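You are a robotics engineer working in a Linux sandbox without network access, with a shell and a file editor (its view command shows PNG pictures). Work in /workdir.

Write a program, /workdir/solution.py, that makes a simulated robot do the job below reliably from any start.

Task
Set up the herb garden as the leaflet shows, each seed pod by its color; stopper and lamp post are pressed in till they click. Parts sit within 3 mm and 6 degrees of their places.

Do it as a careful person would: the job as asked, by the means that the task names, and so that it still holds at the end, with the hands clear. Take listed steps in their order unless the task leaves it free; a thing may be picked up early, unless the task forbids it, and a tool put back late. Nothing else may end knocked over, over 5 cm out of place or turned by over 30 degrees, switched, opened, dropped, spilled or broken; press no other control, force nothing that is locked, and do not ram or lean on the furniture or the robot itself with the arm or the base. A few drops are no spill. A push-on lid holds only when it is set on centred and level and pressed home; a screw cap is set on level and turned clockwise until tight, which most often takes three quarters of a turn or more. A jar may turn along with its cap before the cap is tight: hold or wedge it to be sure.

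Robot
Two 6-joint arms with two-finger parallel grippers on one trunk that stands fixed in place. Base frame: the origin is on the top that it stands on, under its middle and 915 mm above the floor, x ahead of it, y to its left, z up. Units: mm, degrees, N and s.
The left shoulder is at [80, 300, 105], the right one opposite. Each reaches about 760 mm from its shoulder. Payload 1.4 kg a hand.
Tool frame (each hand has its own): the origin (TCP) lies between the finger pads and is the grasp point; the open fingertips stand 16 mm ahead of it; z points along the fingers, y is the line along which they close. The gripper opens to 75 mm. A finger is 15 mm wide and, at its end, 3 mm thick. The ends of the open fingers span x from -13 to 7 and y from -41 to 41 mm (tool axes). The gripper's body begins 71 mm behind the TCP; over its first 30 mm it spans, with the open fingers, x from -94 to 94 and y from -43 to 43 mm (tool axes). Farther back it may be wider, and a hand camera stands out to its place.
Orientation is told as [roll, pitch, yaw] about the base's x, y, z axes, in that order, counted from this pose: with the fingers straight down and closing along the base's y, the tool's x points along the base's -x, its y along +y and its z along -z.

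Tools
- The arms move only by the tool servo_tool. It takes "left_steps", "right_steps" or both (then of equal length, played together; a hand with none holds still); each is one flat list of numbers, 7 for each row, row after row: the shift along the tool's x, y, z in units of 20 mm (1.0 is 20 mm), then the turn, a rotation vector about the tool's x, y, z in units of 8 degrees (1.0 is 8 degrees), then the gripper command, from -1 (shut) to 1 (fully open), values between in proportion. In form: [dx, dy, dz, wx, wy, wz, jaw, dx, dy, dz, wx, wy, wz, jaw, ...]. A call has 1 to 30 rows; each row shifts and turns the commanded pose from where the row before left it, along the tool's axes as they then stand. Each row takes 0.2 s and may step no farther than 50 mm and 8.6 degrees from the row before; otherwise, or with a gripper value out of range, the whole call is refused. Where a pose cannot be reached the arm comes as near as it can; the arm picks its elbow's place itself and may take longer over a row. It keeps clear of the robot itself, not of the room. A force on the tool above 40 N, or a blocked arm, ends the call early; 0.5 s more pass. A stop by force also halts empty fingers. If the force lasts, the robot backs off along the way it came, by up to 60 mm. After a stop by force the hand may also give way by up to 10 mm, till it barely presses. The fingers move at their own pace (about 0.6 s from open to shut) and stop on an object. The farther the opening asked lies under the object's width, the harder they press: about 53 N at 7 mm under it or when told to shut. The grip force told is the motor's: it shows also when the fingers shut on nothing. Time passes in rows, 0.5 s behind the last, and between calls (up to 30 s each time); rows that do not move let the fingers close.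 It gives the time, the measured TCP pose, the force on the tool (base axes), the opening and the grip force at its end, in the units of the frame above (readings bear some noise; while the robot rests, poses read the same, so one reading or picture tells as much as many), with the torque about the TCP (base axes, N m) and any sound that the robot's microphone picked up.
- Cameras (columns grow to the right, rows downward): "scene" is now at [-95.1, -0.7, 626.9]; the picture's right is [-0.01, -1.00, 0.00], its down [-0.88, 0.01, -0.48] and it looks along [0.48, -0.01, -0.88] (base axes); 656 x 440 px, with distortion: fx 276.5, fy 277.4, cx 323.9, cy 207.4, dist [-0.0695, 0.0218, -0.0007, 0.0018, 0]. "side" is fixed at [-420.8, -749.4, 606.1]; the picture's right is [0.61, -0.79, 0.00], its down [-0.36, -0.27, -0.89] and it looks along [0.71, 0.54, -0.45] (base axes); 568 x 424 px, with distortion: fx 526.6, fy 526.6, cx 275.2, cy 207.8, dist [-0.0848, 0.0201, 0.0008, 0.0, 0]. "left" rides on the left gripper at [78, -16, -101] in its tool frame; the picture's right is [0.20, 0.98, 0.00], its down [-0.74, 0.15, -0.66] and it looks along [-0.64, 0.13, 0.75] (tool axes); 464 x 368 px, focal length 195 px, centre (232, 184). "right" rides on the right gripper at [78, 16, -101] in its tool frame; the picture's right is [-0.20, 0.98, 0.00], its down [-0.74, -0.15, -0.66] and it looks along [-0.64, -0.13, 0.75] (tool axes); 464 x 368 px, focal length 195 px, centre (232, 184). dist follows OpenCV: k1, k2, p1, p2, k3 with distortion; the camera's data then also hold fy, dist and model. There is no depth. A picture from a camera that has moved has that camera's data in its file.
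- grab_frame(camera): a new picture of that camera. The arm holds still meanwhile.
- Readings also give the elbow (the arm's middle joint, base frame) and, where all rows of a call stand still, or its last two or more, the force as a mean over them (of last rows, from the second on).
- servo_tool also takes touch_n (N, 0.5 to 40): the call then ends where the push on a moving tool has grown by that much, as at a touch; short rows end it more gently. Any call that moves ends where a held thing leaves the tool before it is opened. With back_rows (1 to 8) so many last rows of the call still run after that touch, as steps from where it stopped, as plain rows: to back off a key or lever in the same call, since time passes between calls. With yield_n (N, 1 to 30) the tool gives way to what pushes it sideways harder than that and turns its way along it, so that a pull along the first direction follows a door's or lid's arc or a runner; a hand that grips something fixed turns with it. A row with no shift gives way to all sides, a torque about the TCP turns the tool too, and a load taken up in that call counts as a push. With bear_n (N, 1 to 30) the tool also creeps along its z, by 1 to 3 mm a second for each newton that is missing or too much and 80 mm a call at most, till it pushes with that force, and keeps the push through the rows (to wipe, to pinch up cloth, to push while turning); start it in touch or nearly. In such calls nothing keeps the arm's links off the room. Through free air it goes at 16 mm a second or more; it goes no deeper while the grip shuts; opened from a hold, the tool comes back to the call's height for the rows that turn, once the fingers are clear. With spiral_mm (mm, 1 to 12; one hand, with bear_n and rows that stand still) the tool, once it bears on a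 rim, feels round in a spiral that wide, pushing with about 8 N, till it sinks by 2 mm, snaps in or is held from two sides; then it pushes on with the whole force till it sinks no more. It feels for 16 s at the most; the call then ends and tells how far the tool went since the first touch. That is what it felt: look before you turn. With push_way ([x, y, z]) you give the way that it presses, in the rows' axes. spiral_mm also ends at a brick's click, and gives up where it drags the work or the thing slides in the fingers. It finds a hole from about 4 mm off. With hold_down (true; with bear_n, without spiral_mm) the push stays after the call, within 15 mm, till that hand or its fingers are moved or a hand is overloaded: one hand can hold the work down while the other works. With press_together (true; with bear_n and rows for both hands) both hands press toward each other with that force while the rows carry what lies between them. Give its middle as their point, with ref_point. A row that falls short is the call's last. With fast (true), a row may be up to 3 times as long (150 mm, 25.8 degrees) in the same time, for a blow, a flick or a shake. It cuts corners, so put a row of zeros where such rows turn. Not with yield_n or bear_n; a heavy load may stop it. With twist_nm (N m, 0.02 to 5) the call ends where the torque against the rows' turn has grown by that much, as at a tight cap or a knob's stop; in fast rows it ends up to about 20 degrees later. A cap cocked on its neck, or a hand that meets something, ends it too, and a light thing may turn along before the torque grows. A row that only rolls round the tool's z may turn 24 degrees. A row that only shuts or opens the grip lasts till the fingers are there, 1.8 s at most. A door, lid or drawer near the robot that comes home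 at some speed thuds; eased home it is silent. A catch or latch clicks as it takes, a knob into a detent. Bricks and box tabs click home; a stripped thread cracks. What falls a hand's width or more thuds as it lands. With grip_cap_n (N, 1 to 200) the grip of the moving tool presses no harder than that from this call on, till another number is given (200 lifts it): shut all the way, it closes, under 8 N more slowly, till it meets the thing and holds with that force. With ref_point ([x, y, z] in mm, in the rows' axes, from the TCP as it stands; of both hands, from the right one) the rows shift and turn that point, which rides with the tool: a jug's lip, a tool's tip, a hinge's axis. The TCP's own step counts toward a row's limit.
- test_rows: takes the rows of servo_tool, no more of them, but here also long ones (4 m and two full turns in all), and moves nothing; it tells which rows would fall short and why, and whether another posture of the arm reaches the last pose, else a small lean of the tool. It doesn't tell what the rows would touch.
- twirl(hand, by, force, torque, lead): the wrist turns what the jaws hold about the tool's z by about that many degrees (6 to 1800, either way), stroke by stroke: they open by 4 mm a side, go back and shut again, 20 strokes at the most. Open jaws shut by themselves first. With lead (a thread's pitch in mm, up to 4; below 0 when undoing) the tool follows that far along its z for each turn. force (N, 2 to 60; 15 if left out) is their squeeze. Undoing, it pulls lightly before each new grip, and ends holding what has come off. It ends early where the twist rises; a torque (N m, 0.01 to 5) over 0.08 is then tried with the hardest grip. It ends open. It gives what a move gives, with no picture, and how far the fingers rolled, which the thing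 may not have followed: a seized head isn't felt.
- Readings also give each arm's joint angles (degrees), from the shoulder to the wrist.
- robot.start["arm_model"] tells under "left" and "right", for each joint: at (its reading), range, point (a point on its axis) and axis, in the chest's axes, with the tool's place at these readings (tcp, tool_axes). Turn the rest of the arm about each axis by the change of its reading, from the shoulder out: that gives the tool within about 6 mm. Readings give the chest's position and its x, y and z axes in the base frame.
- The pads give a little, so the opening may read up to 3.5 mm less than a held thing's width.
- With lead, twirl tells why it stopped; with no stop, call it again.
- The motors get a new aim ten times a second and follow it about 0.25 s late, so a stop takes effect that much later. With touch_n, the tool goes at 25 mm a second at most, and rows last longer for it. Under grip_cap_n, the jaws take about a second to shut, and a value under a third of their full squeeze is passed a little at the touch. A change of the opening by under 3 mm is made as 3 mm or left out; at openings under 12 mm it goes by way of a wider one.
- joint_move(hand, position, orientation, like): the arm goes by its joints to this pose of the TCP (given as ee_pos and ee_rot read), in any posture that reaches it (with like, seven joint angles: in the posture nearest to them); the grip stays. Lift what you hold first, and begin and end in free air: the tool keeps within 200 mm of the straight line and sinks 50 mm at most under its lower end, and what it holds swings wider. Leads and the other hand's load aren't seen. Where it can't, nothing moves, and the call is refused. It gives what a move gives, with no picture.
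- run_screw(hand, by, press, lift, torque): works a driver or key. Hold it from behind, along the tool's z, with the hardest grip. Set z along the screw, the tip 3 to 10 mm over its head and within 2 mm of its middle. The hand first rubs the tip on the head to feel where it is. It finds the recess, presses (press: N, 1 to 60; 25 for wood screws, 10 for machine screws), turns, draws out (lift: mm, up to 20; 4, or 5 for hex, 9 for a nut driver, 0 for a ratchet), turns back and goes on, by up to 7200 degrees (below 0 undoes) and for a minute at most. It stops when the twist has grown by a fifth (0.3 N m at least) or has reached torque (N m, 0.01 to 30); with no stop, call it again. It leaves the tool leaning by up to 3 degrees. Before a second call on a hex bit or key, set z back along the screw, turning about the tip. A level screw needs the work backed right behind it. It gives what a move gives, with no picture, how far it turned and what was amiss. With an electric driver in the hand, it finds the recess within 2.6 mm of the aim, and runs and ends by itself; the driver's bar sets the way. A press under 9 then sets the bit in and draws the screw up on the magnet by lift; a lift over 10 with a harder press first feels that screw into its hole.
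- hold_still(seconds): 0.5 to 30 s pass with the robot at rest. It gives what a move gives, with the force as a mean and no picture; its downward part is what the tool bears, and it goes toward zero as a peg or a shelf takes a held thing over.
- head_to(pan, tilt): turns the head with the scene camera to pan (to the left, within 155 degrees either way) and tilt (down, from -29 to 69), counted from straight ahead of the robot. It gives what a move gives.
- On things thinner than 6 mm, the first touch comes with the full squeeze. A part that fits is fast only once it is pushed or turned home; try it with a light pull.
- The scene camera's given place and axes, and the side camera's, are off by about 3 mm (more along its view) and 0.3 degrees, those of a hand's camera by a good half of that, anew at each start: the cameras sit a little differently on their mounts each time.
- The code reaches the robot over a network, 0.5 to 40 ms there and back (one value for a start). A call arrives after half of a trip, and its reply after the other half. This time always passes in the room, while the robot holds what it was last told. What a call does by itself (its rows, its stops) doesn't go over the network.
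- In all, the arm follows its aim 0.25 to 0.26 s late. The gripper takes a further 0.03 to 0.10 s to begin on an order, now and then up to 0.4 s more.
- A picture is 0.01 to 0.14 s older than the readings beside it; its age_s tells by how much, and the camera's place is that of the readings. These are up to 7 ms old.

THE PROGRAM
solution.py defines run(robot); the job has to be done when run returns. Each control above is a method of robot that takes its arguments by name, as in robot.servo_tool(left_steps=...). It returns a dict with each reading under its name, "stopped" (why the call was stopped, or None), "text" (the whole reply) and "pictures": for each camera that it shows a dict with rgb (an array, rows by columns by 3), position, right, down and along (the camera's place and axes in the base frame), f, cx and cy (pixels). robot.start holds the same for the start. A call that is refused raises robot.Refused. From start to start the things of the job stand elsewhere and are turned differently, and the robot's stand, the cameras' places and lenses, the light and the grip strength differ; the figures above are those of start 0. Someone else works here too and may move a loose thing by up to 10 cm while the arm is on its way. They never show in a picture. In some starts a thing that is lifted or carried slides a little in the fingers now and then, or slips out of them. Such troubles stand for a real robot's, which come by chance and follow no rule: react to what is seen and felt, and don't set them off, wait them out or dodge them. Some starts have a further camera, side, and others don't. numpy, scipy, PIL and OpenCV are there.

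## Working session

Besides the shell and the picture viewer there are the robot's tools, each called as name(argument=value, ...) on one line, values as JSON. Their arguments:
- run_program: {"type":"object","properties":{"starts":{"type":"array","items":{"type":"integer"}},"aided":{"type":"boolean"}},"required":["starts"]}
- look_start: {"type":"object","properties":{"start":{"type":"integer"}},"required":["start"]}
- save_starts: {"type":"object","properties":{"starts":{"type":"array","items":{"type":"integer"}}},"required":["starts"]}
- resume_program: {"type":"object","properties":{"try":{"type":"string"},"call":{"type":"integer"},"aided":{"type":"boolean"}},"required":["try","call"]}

Start 0 reads:
t: 0.0
left_ee_pos: [397.5, 294.4, 114.4]
left_ee_rot: [-0.7, 0.7, 0.2]
left_contact_force: [-0.5, -0.6, -0.1]
left_moment: [-0.02, 0.01, 0.0]
left_width: 74.9
left_grasp_force: 0.1
left_joint angles: [0.5, 25.2, 0.0, 76.2, 79.2, 89.3, 0.7]
left_elbow: [192.0, 299.0, 344.0]
right_ee_pos: [186.4, -629.8, 117.6]
right_ee_rot: [-0.2, 0.5, -1.0]
right_contact_force: [0.8, 0.1, -0.4]
right_moment: [-0.04, -0.03, -0.02]
right_width: 74.9
right_grasp_force: 0.0
right_joint angles: [-62.5, 22.3, 0.0, 79.6, 78.1, 90.5, -61.4]
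right_elbow: [115.9, -407.0, 349.1]
chest position: [0.0, 0.1, 104.9]
chest axes: [[1.0, 0.0, 0.0], [0.0, 1.0, 0.0], [0.0, 0.0, 1.0]]
head pan, tilt: [-0.7, 61.5]
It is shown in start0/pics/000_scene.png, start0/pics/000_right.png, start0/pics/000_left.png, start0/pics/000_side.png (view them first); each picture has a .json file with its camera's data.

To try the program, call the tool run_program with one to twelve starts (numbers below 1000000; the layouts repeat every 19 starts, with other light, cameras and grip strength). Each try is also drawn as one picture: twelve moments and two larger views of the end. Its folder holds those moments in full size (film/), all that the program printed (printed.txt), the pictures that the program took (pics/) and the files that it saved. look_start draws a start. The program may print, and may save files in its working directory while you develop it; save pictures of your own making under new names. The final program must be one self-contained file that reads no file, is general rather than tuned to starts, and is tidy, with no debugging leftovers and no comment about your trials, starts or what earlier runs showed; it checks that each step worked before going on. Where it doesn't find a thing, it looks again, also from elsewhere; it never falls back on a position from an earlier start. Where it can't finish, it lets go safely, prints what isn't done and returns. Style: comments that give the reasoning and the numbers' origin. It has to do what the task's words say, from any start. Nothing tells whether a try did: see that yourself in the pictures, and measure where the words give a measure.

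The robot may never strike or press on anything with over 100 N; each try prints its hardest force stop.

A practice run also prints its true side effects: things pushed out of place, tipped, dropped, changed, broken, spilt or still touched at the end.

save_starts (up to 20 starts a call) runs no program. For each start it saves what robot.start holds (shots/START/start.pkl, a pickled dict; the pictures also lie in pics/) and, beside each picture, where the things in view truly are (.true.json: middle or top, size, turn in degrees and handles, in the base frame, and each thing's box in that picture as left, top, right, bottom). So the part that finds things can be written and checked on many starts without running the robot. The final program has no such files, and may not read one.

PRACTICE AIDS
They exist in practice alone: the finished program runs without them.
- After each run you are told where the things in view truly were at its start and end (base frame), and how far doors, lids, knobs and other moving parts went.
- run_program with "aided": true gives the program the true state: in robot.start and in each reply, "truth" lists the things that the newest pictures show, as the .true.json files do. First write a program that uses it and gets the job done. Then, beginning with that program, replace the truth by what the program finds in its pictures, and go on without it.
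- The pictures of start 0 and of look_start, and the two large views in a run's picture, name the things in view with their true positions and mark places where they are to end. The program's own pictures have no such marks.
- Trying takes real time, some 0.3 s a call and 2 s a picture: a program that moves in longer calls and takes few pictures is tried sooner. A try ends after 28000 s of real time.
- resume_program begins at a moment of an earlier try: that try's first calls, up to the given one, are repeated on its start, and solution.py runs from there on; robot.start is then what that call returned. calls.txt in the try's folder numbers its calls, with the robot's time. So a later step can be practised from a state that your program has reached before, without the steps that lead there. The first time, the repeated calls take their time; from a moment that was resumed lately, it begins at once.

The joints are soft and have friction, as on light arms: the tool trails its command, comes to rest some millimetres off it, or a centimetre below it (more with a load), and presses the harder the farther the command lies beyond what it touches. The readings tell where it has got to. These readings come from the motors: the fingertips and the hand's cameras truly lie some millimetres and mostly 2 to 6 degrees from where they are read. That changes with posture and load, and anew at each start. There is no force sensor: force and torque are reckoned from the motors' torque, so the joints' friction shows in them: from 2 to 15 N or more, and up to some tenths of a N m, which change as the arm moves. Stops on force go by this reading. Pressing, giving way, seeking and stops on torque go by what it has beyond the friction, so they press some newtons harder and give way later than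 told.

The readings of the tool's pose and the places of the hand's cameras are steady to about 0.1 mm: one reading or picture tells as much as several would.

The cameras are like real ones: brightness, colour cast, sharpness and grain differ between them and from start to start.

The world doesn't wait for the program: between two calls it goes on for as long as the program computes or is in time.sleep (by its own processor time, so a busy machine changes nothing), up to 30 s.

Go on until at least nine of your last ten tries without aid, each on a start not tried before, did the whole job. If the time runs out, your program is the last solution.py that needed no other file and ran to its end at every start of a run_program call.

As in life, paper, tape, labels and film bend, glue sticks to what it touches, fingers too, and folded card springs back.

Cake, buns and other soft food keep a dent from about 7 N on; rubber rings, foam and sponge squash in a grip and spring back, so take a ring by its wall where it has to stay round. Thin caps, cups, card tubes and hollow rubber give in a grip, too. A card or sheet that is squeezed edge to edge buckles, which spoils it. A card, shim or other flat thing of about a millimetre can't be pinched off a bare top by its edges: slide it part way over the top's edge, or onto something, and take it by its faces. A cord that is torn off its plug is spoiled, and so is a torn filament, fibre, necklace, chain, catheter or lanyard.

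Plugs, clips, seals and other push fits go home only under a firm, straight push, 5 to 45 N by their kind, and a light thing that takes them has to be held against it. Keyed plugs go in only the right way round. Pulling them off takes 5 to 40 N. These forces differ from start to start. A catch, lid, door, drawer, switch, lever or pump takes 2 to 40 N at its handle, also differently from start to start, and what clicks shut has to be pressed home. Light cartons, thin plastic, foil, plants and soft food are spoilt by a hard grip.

```bash
cd /workdir; ls -laR . | head -50; cat start0/pics/*.json; nproc; free -g; python3 -c "import cv2,scipy,numpy;print(cv2.__version__,scipy.__version__,numpy.__version__)"; pip list 2>/dev/null
```

```text
.:
total 16
drwxr-xr-x  4 agent agent 4096 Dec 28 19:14 .
drwxr-xr-x 22 root  root  4096 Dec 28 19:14 ..
drwxr-xr-x  2 agent agent 4096 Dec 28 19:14 pics
drwxr-xr-x  3 agent agent 4096 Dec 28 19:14 start0

./pics:
total 8
drwxr-xr-x 2 agent agent 4096 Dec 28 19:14 .
drwxr-xr-x 4 agent agent 4096 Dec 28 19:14 ..

./start0:
total 12
drwxr-xr-x 3 agent agent 4096 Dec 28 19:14 .
drwxr-xr-x 4 agent agent 4096 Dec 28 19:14 ..
drwxr-xr-x 2 agent agent 4096 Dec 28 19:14 pics

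./start0/pics:
total 1420
drwxr-xr-x 2 agent agent   4096 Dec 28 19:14 .
drwxr-xr-x 3 agent agent   4096 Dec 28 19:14 ..
-rw-r--r-- 1 agent agent    196 Jan  1  1970 000_left.json
-rw-r--r-- 1 agent agent 273736 Jan  1  1970 000_left.png
-rw-r--r-- 1 agent agent    198 Jan  1  1970 000_right.json
-rw-r--r-- 1 agent agent 262591 Jan  1  1970 000_right.png
-rw-r--r-- 1 agent agent    273 Jan  1  1970 000_scene.json
-rw-r--r-- 1 agent agent 463335 Jan  1  1970 000_scene.png
-rw-r--r-- 1 agent agent    272 Jan  1  1970 000_side.json
-rw-r--r-- 1 agent agent 420136 Jan  1  1970 000_side.png
{"position": [321.1, 279.4, 216.6], "right": [-0.2055, 0.9786, -0.0094], "down": [0.7462, 0.1629, 0.6455], "along": [0.6332, 0.1257, -0.7637], "f": 194.9, "cx": 232.0, "cy": 184.0, "age_s": 0.044}{"position": [109.8, -612.1, 217.5], "right": [0.2217, 0.9751, -0.0056], "down": [0.7417, -0.1649, 0.6502], "along": [0.6331, -0.1482, -0.7597], "f": 194.9, "cx": 232.0, "cy": 184.0, "age_s": 0.015}{"position": [-95.1, -0.7, 626.9], "right": [-0.0117, -0.9999, 0.0], "down": [-0.8786, 0.0103, -0.4774], "along": [0.4774, -0.0056, -0.8787], "f": 276.5, "cx": 323.9, "cy": 207.4, "fy": 277.4, "dist": [-0.0695, 0.0218, -0.0007, 0.0018, 0], "model": "radial", "age_s": 0.02}{"position": [-420.8, -749.4, 606.1], "right": [0.6074, -0.7944, 0.0], "down": [-0.3577, -0.2735, -0.8929], "along": [0.7093, 0.5424, -0.4503], "f": 526.6, "cx": 275.2, "cy": 207.8, "fy": 526.6, "dist": [-0.0848, 0.0201, 0.0008, 0.0, 0], "model": "radial", "age_s": 0.066}2
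               total        used        free      shared  buff/cache   available
Mem:               3           0           3           0           0           3
Swap:              0           0           0
4.12.0 1.16.1 2.3.5
```

View /workdir/start0/pics/000_scene.png

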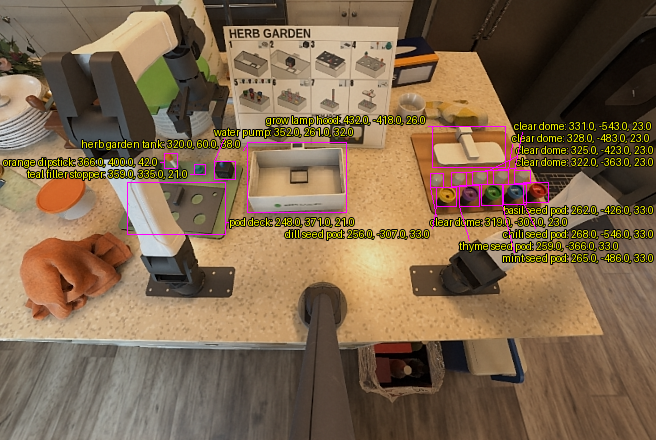

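View /workdir/start0/pics/000_right.png

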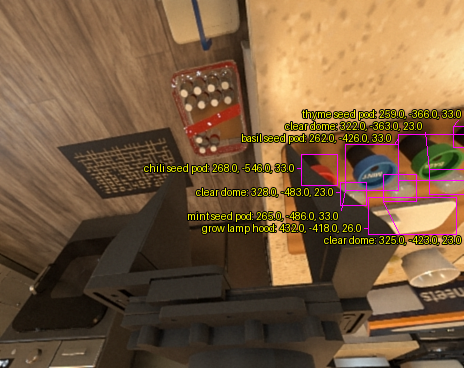

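View /workdir/start0/pics/000_left.png

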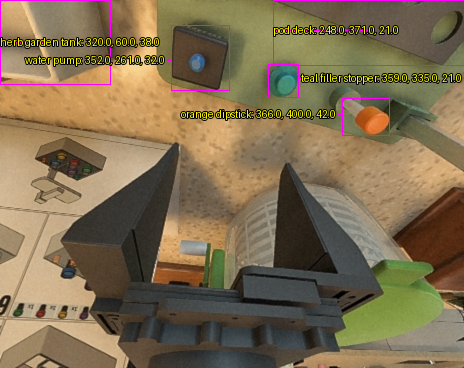

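View /workdir/start0/pics/000_side.png

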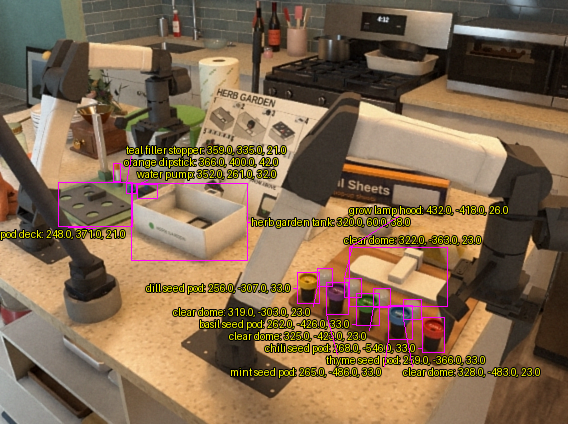

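save_starts(starts=[0,1,2,3,4,5,6,7,8,9,10,11,12,13,14,15,16,17,18])

```text
shots/0: start.pkl, pics/000_scene.true.json, pics/000_right.true.json, pics/000_left.true.json, pics/000_side.true.json
shots/1: start.pkl, pics/000_scene.true.json, pics/000_right.true.json, pics/000_left.true.json, pics/000_side.true.json
shots/2: start.pkl, pics/000_scene.true.json, pics/000_right.true.json, pics/000_left.true.json, pics/000_side.true.json
shots/3: start.pkl, pics/000_scene.true.json, pics/000_right.true.json, pics/000_left.true.json, pics/000_side.true.json
shots/4: start.pkl, pics/000_scene.true.json, pics/000_right.true.json, pics/000_left.true.json, pics/000_side.true.json
shots/5: start.pkl, pics/000_scene.true.json, pics/000_right.true.json, pics/000_left.true.json, pics/000_side.true.json
shots/6: start.pkl, pics/000_scene.true.json, pics/000_right.true.json, pics/000_left.true.json, pics/000_side.true.json
shots/7: start.pkl, pics/000_scene.true.json, pics/000_right.true.json, pics/000_left.true.json, pics/000_side.true.json
shots/8: start.pkl, pics/000_scene.true.json, pics/000_right.true.json, pics/000_left.true.json, pics/000_side.true.json
shots/9: start.pkl, pics/000_scene.true.json, pics/000_right.true.json, pics/000_left.true.json, pics/000_side.true.json
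shots/10: start.pkl, pics/000_scene.true.json, pics/000_right.true.json, pics/000_left.true.json, pics/000_side.true.json
shots/11: start.pkl, pics/000_scene.true.json, pics/000_right.true.json, pics/000_left.true.json, pics/000_side.true.json
shots/12: start.pkl, pics/000_scene.true.json, pics/000_right.true.json, pics/000_left.true.json, pics/000_side.true.json
shots/13: start.pkl, pics/000_scene.true.json, pics/000_right.true.json, pics/000_left.true.json, pics/000_side.true.json
shots/14: start.pkl, pics/000_scene.true.json, pics/000_right.true.json, pics/000_left.true.json, pics/000_side.true.json
shots/15: start.pkl, pics/000_scene.true.json, pics/000_right.true.json, pics/000_left.true.json, pics/000_side.true.json
shots/16: start.pkl, pics/000_scene.true.json, pics/000_right.true.json, pics/000_left.true.json, pics/000_side.true.json
shots/17: start.pkl, pics/000_scene.true.json, pics/000_right.true.json, pics/000_left.true.json, pics/000_side.true.json
shots/18: start.pkl, pics/000_scene.true.json, pics/000_right.true.json, pics/000_left.true.json, pics/000_side.true.json
```

look_start(start=1)

```text
t: 0.0
left_ee_pos: [399.0, 294.3, 121.3]
left_ee_rot: [-0.7, 0.2, 0.4]
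left_contact_force: [-0.2, 0.4, 0.6]
left_moment: [-0.03, -0.05, -0.02]
left_width: 75.0
left_grasp_force: 0.1
left_joint angles: [0.5, 25.1, 0.0, 74.7, 80.3, 89.3, 0.9]
left_elbow: [192.1, 299.0, 343.8]
right_ee_pos: [186.6, -630.1, 117.3]
right_ee_rot: [-0.2, 0.5, -1.0]
right_contact_force: [0.1, -0.3, -0.2]
right_moment: [-0.01, -0.01, 0.01]
right_width: 75.0
right_grasp_force: 0.1
right_joint angles: [-62.5, 22.3, 0.0, 79.6, 78.1, 90.5, -61.5]
right_elbow: [116.2, -407.0, 348.9]
chest position: [0.0, 0.2, 104.9]
chest axes: [[1.0, 0.0, 0.0], [0.0, 1.0, 0.0], [0.0, 0.0, 1.0]]
head pan, tilt: [-2.5, 61.3]
pictures: runs/002_start1/pics/000_scene.png, runs/002_start1/pics/000_right.png, runs/002_start1/pics/000_left.png, runs/002_start1/pics/000_side.png
```

```bash
cd /workdir; ls -R shots/0 runs; cat shots/0/pics/000_scene.true.json; echo; cat shots/0/pics/000_side.true.json; python3 -c "
import pickle
s=pickle.load(open('shots/0/start.pkl','rb'))
for k,v in s.items():
    if k=='pictures':
        for c,p in v.items(): print(c,{a:(b if a!='rgb' else b.shape) for a,b in p.items()})
    else: print(k,':',v)
"
```

```text
runs:
002_start1

runs/002_start1:
pics

runs/002_start1/pics:
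000_left.json
000_left.png
000_right.json
000_right.png
000_scene.json
000_scene.png
000_side.json
000_side.png

shots/0:
pics
start.pkl

shots/0/pics:
000_left.json
000_left.png
000_left.true.json
000_right.json
000_right.png
000_right.true.json
000_scene.json
000_scene.png
000_scene.true.json
000_side.json
000_side.png
000_side.true.json
{"time_s": 0.0, "things": [{"name": "herb garden tank", "centre": [320.0, 60.0, 38.0], "size": [230.0, 165.0, 76.0], "yaw": -88.0, "tilt": 0, "foot_top_z": [0.0, 76.0], "box": [247, 142, 346, 212]}, {"name": "water pump", "centre": [352.0, 261.0, 32.0], "size": [40.0, 34.0, 46.0], "yaw": -96.0, "tilt": 0, "foot_top_z": [9.0, 55.0], "box": [214, 161, 235, 179]}, {"name": "pod deck", "centre": [248.0, 371.0, 21.0], "size": [220.0, 130.0, 23.0], "yaw": -96.0, "tilt": 0, "foot_top_z": [9.0, 32.0], "box": [127, 182, 225, 234]}, {"name": "basil seed pod", "centre": [262.0, -426.0, 33.0], "size": [38.0, 38.0, 47.0], "yaw": -87.0, "tilt": 0, "foot_top_z": [9.0, 56.0], "box": [481, 184, 503, 205]}, {"name": "clear dome", "centre": [319.0, -303.0, 23.0], "size": [30.0, 30.0, 28.0], "yaw": -87.0, "tilt": 0, "foot_top_z": [9.0, 37.0], "box": [430, 173, 443, 187]}, {"name": "chili seed pod", "centre": [268.0, -546.0, 33.0], "size": [38.0, 38.0, 47.0], "yaw": -87.0, "tilt": 0, "foot_top_z": [9.0, 56.0], "box": [523, 182, 548, 202]}, {"name": "clear dome", "centre": [322.0, -363.0, 23.0], "size": [30.0, 30.0, 28.0], "yaw": -87.0, "tilt": 0, "foot_top_z": [9.0, 37.0], "box": [451, 172, 466, 186]}, {"name": "dill seed pod", "centre": [256.0, -307.0, 33.0], "size": [38.0, 38.0, 47.0], "yaw": -87.0, "tilt": 0, "foot_top_z": [9.0, 56.0], "box": [436, 187, 456, 206]}, {"name": "clear dome", "centre": [325.0, -423.0, 23.0], "size": [30.0, 30.0, 28.0], "yaw":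 -87.0, "tilt": 0, "foot_top_z": [9.0, 37.0], "box": [472, 171, 487, 184]}, {"name": "thyme seed pod", "centre": [259.0, -366.0, 33.0], "size": [38.0, 38.0, 47.0], "yaw": -87.0, "tilt": 0, "foot_top_z": [9.0, 56.0], "box": [459, 185, 479, 206]}, {"name": "clear dome", "centre": [328.0, -483.0, 23.0], "size": [30.0, 30.0, 28.0], "yaw": -87.0, "tilt": 0, "foot_top_z": [9.0, 37.0], "box": [493, 170, 508, 184]}, {"name": "mint seed pod", "centre": [265.0, -486.0, 33.0], "size": [38.0, 38.0, 47.0], "yaw": -87.0, "tilt": 0, "foot_top_z": [9.0, 56.0], "box": [502, 184, 526, 204]}, {"name": "clear dome", "centre": [331.0, -543.0, 23.0], "size": [30.0, 30.0, 28.0], "yaw": -87.0, "tilt": 0, "foot_top_z": [9.0, 37.0], "box": [514, 170, 530, 183]}, {"name": "orange dipstick", "centre": [366.0, 400.0, 42.0], "size": [17.0, 17.0, 66.0], "yaw": -96.0, "tilt": 0, "foot_top_z": [9.0, 75.0], "box": [164, 153, 177, 168]}, {"name": "grow lamp hood", "centre": [432.0, -418.0, 26.0], "size": [200.0, 117.0, 34.0], "yaw": -87.0, "tilt": 0, "foot_top_z": [9.0, 43.0], "box": [432, 126, 505, 167]}, {"name": "teal filler stopper", "centre": [359.0, 335.0, 21.0], "size": [27.0, 27.0, 24.0], "yaw": -96.0, "tilt": 0, "foot_top_z": [9.0, 33.0], "box": [194, 164, 205, 174]}]}
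{"time_s": 0.0, "things": [{"name": "herb garden tank", "centre": [320.0, 60.0, 38.0], "size": [230.0, 165.0, 76.0], "yaw": -88.0, "tilt": 0, "foot_top_z": [0.0, 76.0], "box": [131, 183, 247, 260]}, {"name": "water pump", "centre": [352.0, 261.0, 32.0], "size": [40.0, 34.0, 46.0], "yaw": -96.0, "tilt": 0, "foot_top_z": [9.0, 55.0], "box": [137, 184, 157, 198]}, {"name": "pod deck", "centre": [248.0, 371.0, 21.0], "size": [220.0, 130.0, 23.0], "yaw": -96.0, "tilt": 0, "foot_top_z": [9.0, 32.0], "box": [58, 182, 132, 226]}, {"name": "basil seed pod", "centre": [262.0, -426.0, 33.0], "size": [38.0, 38.0, 47.0], "yaw": -87.0, "tilt": 0, "foot_top_z": [9.0, 56.0], "box": [356, 293, 379, 325]}, {"name": "clear dome", "centre": [319.0, -303.0, 23.0], "size": [30.0, 30.0, 28.0], "yaw": -87.0, "tilt": 0, "foot_top_z": [9.0, 37.0], "box": [317, 268, 332, 286]}, {"name": "chili seed pod", "centre": [268.0, -546.0, 33.0], "size": [38.0, 38.0, 47.0], "yaw": -87.0, "tilt": 0, "foot_top_z": [9.0, 56.0], "box": [422, 317, 444, 352]}, {"name": "clear dome", "centre": [322.0, -363.0, 23.0], "size": [30.0, 30.0, 28.0], "yaw": -87.0, "tilt": 0, "foot_top_z": [9.0, 37.0], "box": [344, 278, 361, 297]}, {"name": "dill seed pod", "centre": [256.0, -307.0, 33.0], "size": [38.0, 38.0, 47.0], "yaw": -87.0, "tilt": 0, "foot_top_z": [9.0, 56.0], "box": [297, 272, 319, 303]}, {"name": "clear dome", "centre": [325.0, -423.0, 23.0], "size": [30.0, 30.0, 28.0], "yaw": -87.0, "tilt": 0, "foot_top_z": [9.0, 37.0], "box": [373, 288, 390, 307]}, {"name": "thyme seed pod", "centre": [259.0, -366.0, 33.0], "size": [38.0, 38.0, 47.0], "yaw": -87.0, "tilt": 0, "foot_top_z": [9.0, 56.0], "box": [326, 282, 348, 314]}, {"name": "clear dome", "centre": [328.0, -483.0, 23.0], "size": [30.0, 30.0, 28.0], "yaw": -87.0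, "tilt": 0, "foot_top_z": [9.0, 37.0], "box": [403, 299, 421, 319]}, {"name": "mint seed pod", "centre": [265.0, -486.0, 33.0], "size": [38.0, 38.0, 47.0], "yaw": -87.0, "tilt": 0, "foot_top_z": [9.0, 56.0], "box": [388, 305, 412, 339]}, {"name": "clear dome", "centre": [331.0, -543.0, 23.0], "size": [30.0, 30.0, 28.0], "yaw": -87.0, "tilt": 0, "foot_top_z": [9.0, 37.0]}, {"name": "orange dipstick", "centre": [366.0, 400.0, 42.0], "size": [17.0, 17.0, 66.0], "yaw": -96.0, "tilt": 0, "foot_top_z": [9.0, 75.0], "box": [113, 163, 120, 181]}, {"name": "grow lamp hood", "centre": [432.0, -418.0, 26.0], "size": [200.0, 117.0, 34.0], "yaw": -87.0, "tilt": 0, "foot_top_z": [9.0, 43.0], "box": [349, 247, 447, 306]}, {"name": "teal filler stopper", "centre": [359.0, 335.0, 21.0], "size": [27.0, 27.0, 24.0], "yaw": -96.0, "tilt": 0, "foot_top_z": [9.0, 33.0], "box": [126, 183, 136, 193]}]}stopped : None
text : t: 0.0
left_ee_pos: [397.5, 294.4, 114.4]
left_ee_rot: [-0.7, 0.7, 0.2]
left_contact_force: [-0.5, -0.6, -0.1]
left_moment: [-0.02, 0.01, 0.0]
left_width: 74.9
left_grasp_force: 0.1
left_joint angles: [0.5, 25.2, 0.0, 76.2, 79.2, 89.3, 0.7]
left_elbow: [192.0, 299.0, 344.0]
right_ee_pos: [186.4, -629.8, 117.6]
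right_ee_rot: [-0.2, 0.5, -1.0]
right_contact_force: [0.8, 0.1, -0.4]
right_moment: [-0.04, -0.03, -0.02]
right_width: 74.9
right_grasp_force: 0.0
right_joint angles: [-62.5, 22.3, 0.0, 79.6, 78.1, 90.5, -61.4]
right_elbow: [115.9, -407.0, 349.1]
chest position: [0.0, 0.1, 104.9]
chest axes: [[1.0, 0.0, 0.0], [0.0, 1.0, 0.0], [0.0, 0.0, 1.0]]
head pan, tilt: [-0.7, 61.5]
t : 0.0
left_ee_pos : [397.5, 294.4, 114.4]
left_ee_rot : [-0.7, 0.7, 0.2]
left_contact_force : [-0.5, -0.6, -0.1]
left_moment : [-0.02, 0.01, 0.0]
left_width : 74.9
left_grasp_force : 0.1
left_joint angles : [0.5, 25.2, 0.0, 76.2, 79.2, 89.3, 0.7]
left_elbow : [192.0, 299.0, 344.0]
right_ee_pos : [186.4, -629.8, 117.6]
right_ee_rot : [-0.2, 0.5, -1.0]
right_contact_force : [0.8, 0.1, -0.4]
right_moment : [-0.04, -0.03, -0.02]
right_width : 74.9
right_grasp_force : 0.0
right_joint angles : [-62.5, 22.3, 0.0, 79.6, 78.1, 90.5, -61.4]
right_elbow : [115.9, -407.0, 349.1]
chest position : [0.0, 0.1, 104.9]
chest axes : [[1.0, 0.0, 0.0], [0.0, 1.0, 0.0], [0.0, 0.0, 1.0]]
head pan, tilt : [-0.7, 61.5]
scene {'position': array([-95.1,  -0.7, 626.9]), 'right': array([-0.0117, -0.9999,  0.    ]), 'down': array([-0.8786,  0.0103, -0.4774]), 'along': array([ 0.4774, -0.0056, -0.8787]), 'f': 276.5, 'cx': 323.9, 'cy': 207.4, 'fy': 277.4, 'dist': array([-0.0695,  0.0218, -0.0007,  0.0018,  0.    ]), 'model': 'radial', 'age_s': 0.02, 'rgb': (440, 656, 3)}
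right {'position': array([ 109.8, -612.1,  217.5]), 'right': array([ 0.2217,  0.9751, -0.0056]), 'down': array([ 0.7417, -0.1649,  0.6502]), 'along': array([ 0.6331, -0.1482, -0.7597]), 'f': 194.9, 'cx': 232.0, 'cy': 184.0, 'age_s': 0.015, 'rgb': (368, 464, 3)}
left {'position': array([321.1, 279.4, 216.6]), 'right': array([-0.2055,  0.9786, -0.0094]), 'down': array([0.7462, 0.1629, 0.6455]), 'along': array([ 0.6332,  0.1257, -0.7637]), 'f': 194.9, 'cx': 232.0, 'cy': 184.0, 'age_s': 0.044, 'rgb': (368, 464, 3)}
side {'position': array([-420.8, -749.4,  606.1]), 'right': array([ 0.6074, -0.7944,  0.    ]), 'down': array([-0.3577, -0.2735, -0.8929]), 'along': array([ 0.7093,  0.5424, -0.4503]), 'f': 526.6, 'cx': 275.2, 'cy': 207.8, 'fy': 526.6, 'dist': array([-0.0848,  0.0201,  0.0008,  0.    ,  0.    ]), 'model': 'radial', 'age_s': 0.066, 'rgb': (424, 568, 3)}
arm_model : {'left': {'at': [0.49, 25.21, 0.0, 76.23, 79.24, 89.29, 0.71], 'range': [[-148.0, 173.0], [-88.0, 118.0], [0.0, 0.0], [2.0, 175.0], [-88.0, 88.0], [2.0, 178.0], [-118.0, 118.0]], 'point': [[60.0, 300.0, -40.9], [80.0, 299.8, 0.0], [80.0, 299.8, 0.0], [192.4, 298.8, 238.9], [444.5, 296.7, 249.1], [483.1, 296.4, 174.6], [443.2, 296.3, 139.8]], 'axis': [[0.0, 0.0, -1.0], [0.0086, 1.0, 0.0], [0.0, 0.0, 0.0], [0.0086, 1.0, 0.0], [0.0086, 1.0, 0.0], [0.9999, -0.0086, -0.0119], [0.012, 0.0123, 0.9999]], 'slides': [False, False, False, False, False, False, False], 'tcp': [397.6, 294.5, 9.4], 'tool_axes': [[-0.9999, -0.0038, 0.012], [-0.0039, 0.9999, -0.0123], [-0.012, -0.0123, -0.9999]]}, 'right': {'at': [-62.47, 22.3, 0.0, 79.61, 78.14, 90.55, -61.45], 'range': [[-148.0, 173.0], [-88.0, 118.0], [0.0, 0.0], [2.0, 175.0], [-88.0, 88.0], [2.0, 178.0], [-118.0, 118.0]], 'point': [[60.0, -300.0, -40.9], [69.3, -317.7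, 0.0], [69.3, -317.7, 0.0], [115.6, -406.5, 244.3], [232.1, -630.1, 252.5], [250.3, -665.1, 178.5], [231.8, -630.2, 143.2]], 'axis': [[0.0, 0.0, 1.0], [0.8867, 0.4623, 0.0], [0.0, 0.0, 0.0], [0.8867, 0.4623, 0.0], [0.8867, 0.4623, 0.0], [-0.4623, 0.8867, 0.0007], [-0.0088, -0.0038, -1.0]], 'slides': [False, False, False, False, False, False, False], 'tcp': [186.6, -629.9, 12.6], 'tool_axes': [[-0.9998, 0.0178, 0.0088], [0.0178, 0.9998, -0.004], [-0.0088, -0.0038, -1.0]]}}
```

View /workdir/runs/002_start1/pics/000_scene.png

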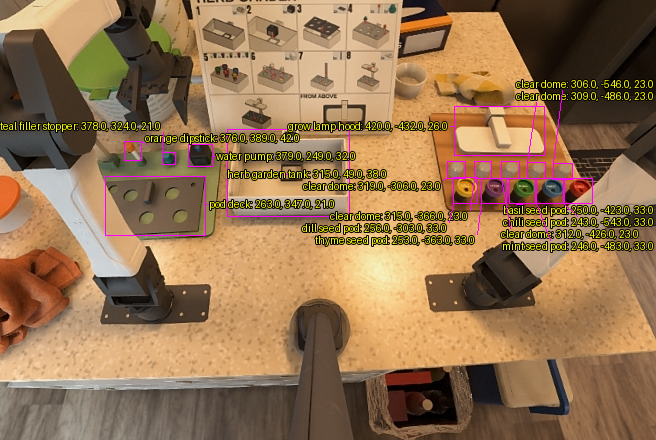

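```bash
cd /workdir; mkdir -p v; cat > sheet.py <<'E'
import sys,cv2,numpy as np
def sheet(files,out,cols=3,w=656,labels=None):
    ims=[]
    for i,f in enumerate(files):
        im=cv2.imread(f) if isinstance(f,str) else f
        h=int(im.shape[0]*w/im.shape[1]); im=cv2.resize(im,(w,h),interpolation=cv2.INTER_CUBIC if w>im.shape[1] else cv2.INTER_AREA)
        cv2.putText(im,labels[i] if labels else (f[-22:] if isinstance(f,str) else str(i)),(3,14),0,0.5,(0,255,255),1)
        ims.append(im)
    H=max(i.shape[0] for i in ims)
    ims=[cv2.copyMakeBorder(i,0,H-i.shape[0],0,0,0) for i in ims]
    while len(ims)%cols: ims.append(ims[0]*0)
    cv2.imwrite(out,np.vstack([np.hstack(ims[i:i+cols]) for i in range(0,len(ims),cols)]))
if __name__=='__main__':
    sheet(sys.argv[4:],sys.argv[1],int(sys.argv[2]),int(sys.argv[3]))
E
python3 -c "
from sheet import sheet
sheet(['shots/%d/pics/000_scene.png'%i for i in range(2,11)],'v/a.png',3,600,labels=[str(i) for i in range(2,11)])
sheet(['shots/%d/pics/000_scene.png'%i for i in range(11,19)],'v/b.png',3,600,labels=[str(i) for i in range(11,19)])
import json,pickle
for i in range(19):
    T={}
    import glob
    for f in glob.glob('shots/%d/pics/*.true.json'%i):
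        for t in json.load(open(f))['things']: T[(t['name'],tuple(t['centre']))]=t
    s=pickle.load(open('shots/%d/start.pkl'%i,'rb'))
    print(i,s['left_ee_pos'],s['right_ee_pos'],s['head pan, tilt'],s['pictures']['scene']['f'],s['pictures']['scene']['position'],s['pictures']['left']['f'],list(s['pictures']))
    print('   ',' | '.join('%s %d,%d,%d y%d'%(t['name'].split()[-1] if 'seed' not in t['name'] else t['name'].split()[0],*t['centre'],t['yaw']) for k,t in sorted(T.items()) if 'dome' not in t['name']))
"
```

```text
0 [397.5, 294.4, 114.4] [186.4, -629.8, 117.6] [-0.7, 61.5] 276.5 [-95.1  -0.7 626.9] 194.9 ['scene', 'right', 'left', 'side']
    basil 262,-426,33 y-87 | chili 268,-546,33 y-87 | dill 256,-307,33 y-87 | hood 432,-418,26 y-87 | tank 320,60,38 y-88 | mint 265,-486,33 y-87 | dipstick 366,400,42 y-96 | deck 248,371,21 y-96 | stopper 359,335,21 y-96 | thyme 259,-366,33 y-87 | pump 352,261,32 y-96
1 [399.0, 294.3, 121.3] [186.6, -630.1, 117.3] [-2.5, 61.3] 344.0 [-94.9  -2.8 627.1] 194.9 ['scene', 'right', 'left', 'side']
    basil 250,-423,33 y-93 | chili 243,-543,33 y-93 | dill 256,-303,33 y-93 | hood 420,-432,26 y-93 | tank 315,49,38 y-92 | mint 246,-483,33 y-93 | dipstick 376,389,42 y-89 | deck 263,347,21 y-89 | stopper 378,324,21 y-89 | thyme 253,-363,33 y-93 | pump 379,249,32 y-89
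2 [397.5, 295.1, 116.0] [186.4, -629.8, 117.2] [-3.0, 56.2] 364.0 [-89.3  -3.7 633.1] 194.9 ['scene', 'right', 'left', 'side']
    basil 246,-432,33 y-85 | chili 257,-552,33 y-85 | dill 235,-313,33 y-85 | hood 416,-416,26 y-85 | tank 305,37,38 y-101 | mint 251,-492,33 y-85 | dipstick 336,386,42 y-101 | deck 217,368,21 y-101 | stopper 324,322,21 y-101 | thyme 240,-372,33 y-85 | pump 310,249,32 y-101
3 [397.6, 295.1, 108.7] [157.4, -538.3, 125.5] [-2.2, 57.4] 365.1 [-90.5  -2.6 631.6] 194.9 ['scene', 'right', 'left', 'side']
    basil 245,-433,33 y-87 | chili 250,-553,33 y-87 | dill 239,-313,33 y-87 | hood 415,-425,26 y-87 | tank 322,39,38 y-80 | mint 248,-493,33 y-87 | dipstick 345,392,42 y-94 | deck 228,360,21 y-94 | stopper 340,327,21 y-94 | thyme 242,-373,33 y-87 | pump 335,252,32 y-94
4 [398.5, 294.2, 112.2] [185.5, -627.8, 117.6] [-5.6, 50.0] 280.2 [-83.4  -7.4 641. ] 194.9 ['scene', 'right', 'left', 'side']
    basil 245,-413,33 y-91 | chili 243,-533,33 y-91 | dill 247,-293,33 y-91 | hood 416,-416,26 y-91 | tank 314,45,38 y-90 | mint 244,-473,33 y-91 | dipstick 378,389,42 y-91 | deck 263,352,21 y-91 | stopper 377,324,21 y-91 | thyme 246,-353,33 y-91 | pump 375,249,32 y-91
5 [397.9, 294.7, 114.5] [186.5, -629.8, 117.2] [-0.9, 56.0] 372.1 [-89.   -1.1 633.4] 194.9 ['scene', 'right', 'left', 'side']
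    basil 238,-413,33 y-91 | chili 236,-533,33 y-91 | dill 241,-293,33 y-91 | hood 409,-417,26 y-91 | tank 307,27,38 y-109 | mint 237,-473,33 y-91 | dipstick 373,398,42 y-88 | deck 260,354,21 y-88 | stopper 375,333,21 y-88 | thyme 240,-353,33 y-91 | pump 378,258,32 y-88
6 [398.4, 294.3, 114.5] [186.3, -630.0, 117.1] [-2.3, 58.7] 314.5 [-91.9  -2.6 630.1] 194.9 ['scene', 'right', 'left', 'side']
    basil 234,-423,33 y-91 | chili 232,-543,33 y-91 | dill 235,-303,33 y-91 | hood 404,-425,26 y-91 | tank 307,50,38 y-93 | mint 233,-483,33 y-91 | dipstick 373,394,42 y-95 | deck 256,364,21 y-95 | stopper 368,330,21 y-95 | thyme 234,-363,33 y-91 | pump 361,255,32 y-95
7 [397.6, 294.5, 114.1] [186.9, -629.7, 117.2] [-1.0, 57.6] 287.2 [-90.7  -1.3 631.4] 194.9 ['scene', 'right', 'left', 'side']
    basil 231,-418,33 y-92 | chili 226,-537,33 y-92 | dill 235,-298,33 y-92 | hood 401,-424,26 y-92 | tank 335,35,38 y-92 | mint 228,-477,33 y-92 | dipstick 372,379,42 y-98 | deck 253,356,21 y-98 | stopper 363,315,21 y-98 | thyme 233,-358,33 y-92 | pump 352,241,32 y-98
8 [397.4, 294.3, 114.4] [186.9, -630.0, 117.4] [-2.1, 56.7] 315.3 [-89.7  -2.6 632.6] 194.9 ['scene', 'right', 'left', 'side']
    basil 253,-424,33 y-88 | chili 257,-544,33 y-88 | dill 249,-304,33 y-88 | hood 424,-419,26 y-88 | tank 314,30,38 y-104 | mint 255,-484,33 y-88 | dipstick 343,378,42 y-89 | deck 230,336,21 y-89 | stopper 344,313,21 y-89 | thyme 251,-364,33 y-88 | pump 345,238,32 y-89
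9 [397.0, 294.6, 114.5] [187.2, -629.6, 117.4] [-2.9, 57.2] 322.8 [-90.4  -3.5 631.8] 194.9 ['scene', 'right', 'left', 'side']
    basil 258,-419,33 y-87 | chili 265,-539,33 y-87 | dill 251,-299,33 y-87 | hood 428,-409,26 y-87 | tank 288,17,38 y-55 | mint 262,-479,33 y-87 | dipstick 371,385,42 y-94 | deck 254,354,21 y-94 | stopper 366,321,21 y-94 | thyme 255,-359,33 y-87 | pump 360,246,32 y-94
10 [397.6, 295.0, 111.8] [186.2, -628.2, 118.3] [-3.2, 52.9] 310.0 [-86.   -4.1 637.3] 194.9 ['scene', 'right', 'left', 'side']
    basil 254,-431,33 y-85 | chili 265,-550,33 y-85 | dill 243,-311,33 y-85 | hood 423,-415,26 y-85 | tank 306,53,38 y-91 | mint 259,-491,33 y-85 | dipstick 383,379,42 y-90 | deck 269,339,21 y-90 | stopper 383,314,21 y-90 | thyme 248,-371,33 y-85 | pump 383,239,32 y-90
11 [397.7, 294.7, 114.3] [186.5, -629.5, 117.5] [-2.4, 56.6] 343.4 [-89.7  -2.9 632.6] 194.9 ['scene', 'right', 'left', 'side']
    basil 241,-413,33 y-94 | chili 232,-533,33 y-94 | dill 250,-294,33 y-94 | hood 411,-426,26 y-94 | tank 324,38,38 y-96 | mint 236,-473,33 y-94 | dipstick 352,376,42 y-98 | deck 234,354,21 y-98 | stopper 343,312,21 y-98 | thyme 246,-353,33 y-94 | pump 332,238,32 y-98
12 [398.1, 295.1, 115.7] [186.8, -629.4, 117.5] [-1.8, 59.1] 352.9 [-92.3  -2.2 629.6] 194.9 ['scene', 'right', 'left', 'side']
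    basil 240,-426,33 y-86 | chili 248,-546,33 y-86 | dill 233,-307,33 y-86 | hood 411,-416,26 y-86 | tank 274,44,38 y-98 | mint 244,-486,33 y-86 | dipstick 376,392,42 y-91 | deck 261,354,21 y-91 | stopper 375,327,21 y-91 | thyme 237,-367,33 y-86 | pump 373,252,32 y-91
13 [397.3, 294.3, 113.3] [186.1, -627.9, 118.4] [-2.8, 56.1] 332.1 [-89.1  -3.5 633.3] 194.9 ['scene', 'right', 'left', 'side']
    basil 263,-414,33 y-93 | chili 256,-534,33 y-93 | dill 270,-294,33 y-93 | hood 433,-424,26 y-93 | tank 258,47,38 y-95 | mint 259,-474,33 y-93 | dipstick 385,399,42 y-95 | deck 268,368,21 y-95 | stopper 379,334,21 y-95 | thyme 266,-354,33 y-93 | pump 373,260,32 y-95
14 [397.8, 294.6, 116.2] [186.5, -630.0, 117.4] [-2.9, 56.1] 361.0 [-89.2  -3.6 633.2] 194.9 ['scene', 'right', 'left', 'side']
    basil 238,-434,33 y-88 | chili 242,-554,33 y-88 | dill 233,-314,33 y-88 | hood 408,-427,26 y-88 | tank 319,39,38 y-77 | mint 240,-494,33 y-88 | dipstick 361,388,42 y-108 | deck 241,385,21 y-108 | stopper 342,327,21 y-108 | thyme 235,-374,33 y-88 | pump 319,255,32 y-108
15 [398.0, 294.2, 114.5] [186.9, -629.9, 117.4] [-2.3, 64.5] 364.2 [-98.8  -2.4 623.5] 194.9 ['scene', 'right', 'left', 'side']
    basil 246,-430,33 y-90 | chili 245,-550,33 y-90 | dill 248,-310,33 y-90 | hood 417,-432,26 y-90 | tank 321,32,38 y-102 | mint 246,-490,33 y-90 | dipstick 368,395,42 y-88 | deck 256,351,21 y-88 | stopper 371,331,21 y-88 | thyme 247,-370,33 y-90 | pump 374,256,32 y-88
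16 [396.9, 294.6, 114.3] [186.4, -629.4, 117.6] [-0.7, 58.8] 377.4 [-92.   -0.9 629.9] 194.9 ['scene', 'right', 'left', 'side']
    basil 260,-420,33 y-89 | chili 262,-540,33 y-89 | dill 258,-300,33 y-89 | hood 431,-418,26 y-89 | tank 305,48,38 y-91 | mint 261,-480,33 y-89 | dipstick 327,390,42 y-91 | deck 212,352,21 y-91 | stopper 326,325,21 y-91 | thyme 259,-360,33 y-89 | pump 324,250,32 y-91
17 [397.1, 294.7, 114.2] [187.2, -629.6, 117.2] [-0.7, 54.9] 323.3 [-87.8  -0.8 634.7] 194.9 ['scene', 'right', 'left', 'side']
    basil 249,-427,33 y-82 | chili 266,-546,33 y-82 | dill 232,-308,33 y-82 | hood 418,-403,26 y-82 | tank 330,44,38 y-86 | mint 258,-486,33 y-82 | dipstick 374,399,42 y-93 | deck 258,366,21 y-93 | stopper 370,334,21 y-93 | thyme 241,-368,33 y-82 | pump 366,260,32 y-93
18 [397.3, 294.7, 115.0] [186.3, -629.7, 117.8] [-2.1, 56.6] 348.0 [-89.7  -2.5 632.6] 194.9 ['scene', 'right', 'left', 'side']
    basil 255,-430,33 y-90 | chili 255,-550,33 y-90 | dill 255,-310,33 y-90 | hood 425,-430,26 y-90 | tank 298,46,38 y-97 | mint 255,-490,33 y-90 | dipstick 353,384,42 y-95 | deck 236,355,21 y-95 | stopper 347,319,21 y-95 | thyme 255,-370,33 y-90 | pump 340,245,32 y-95
```

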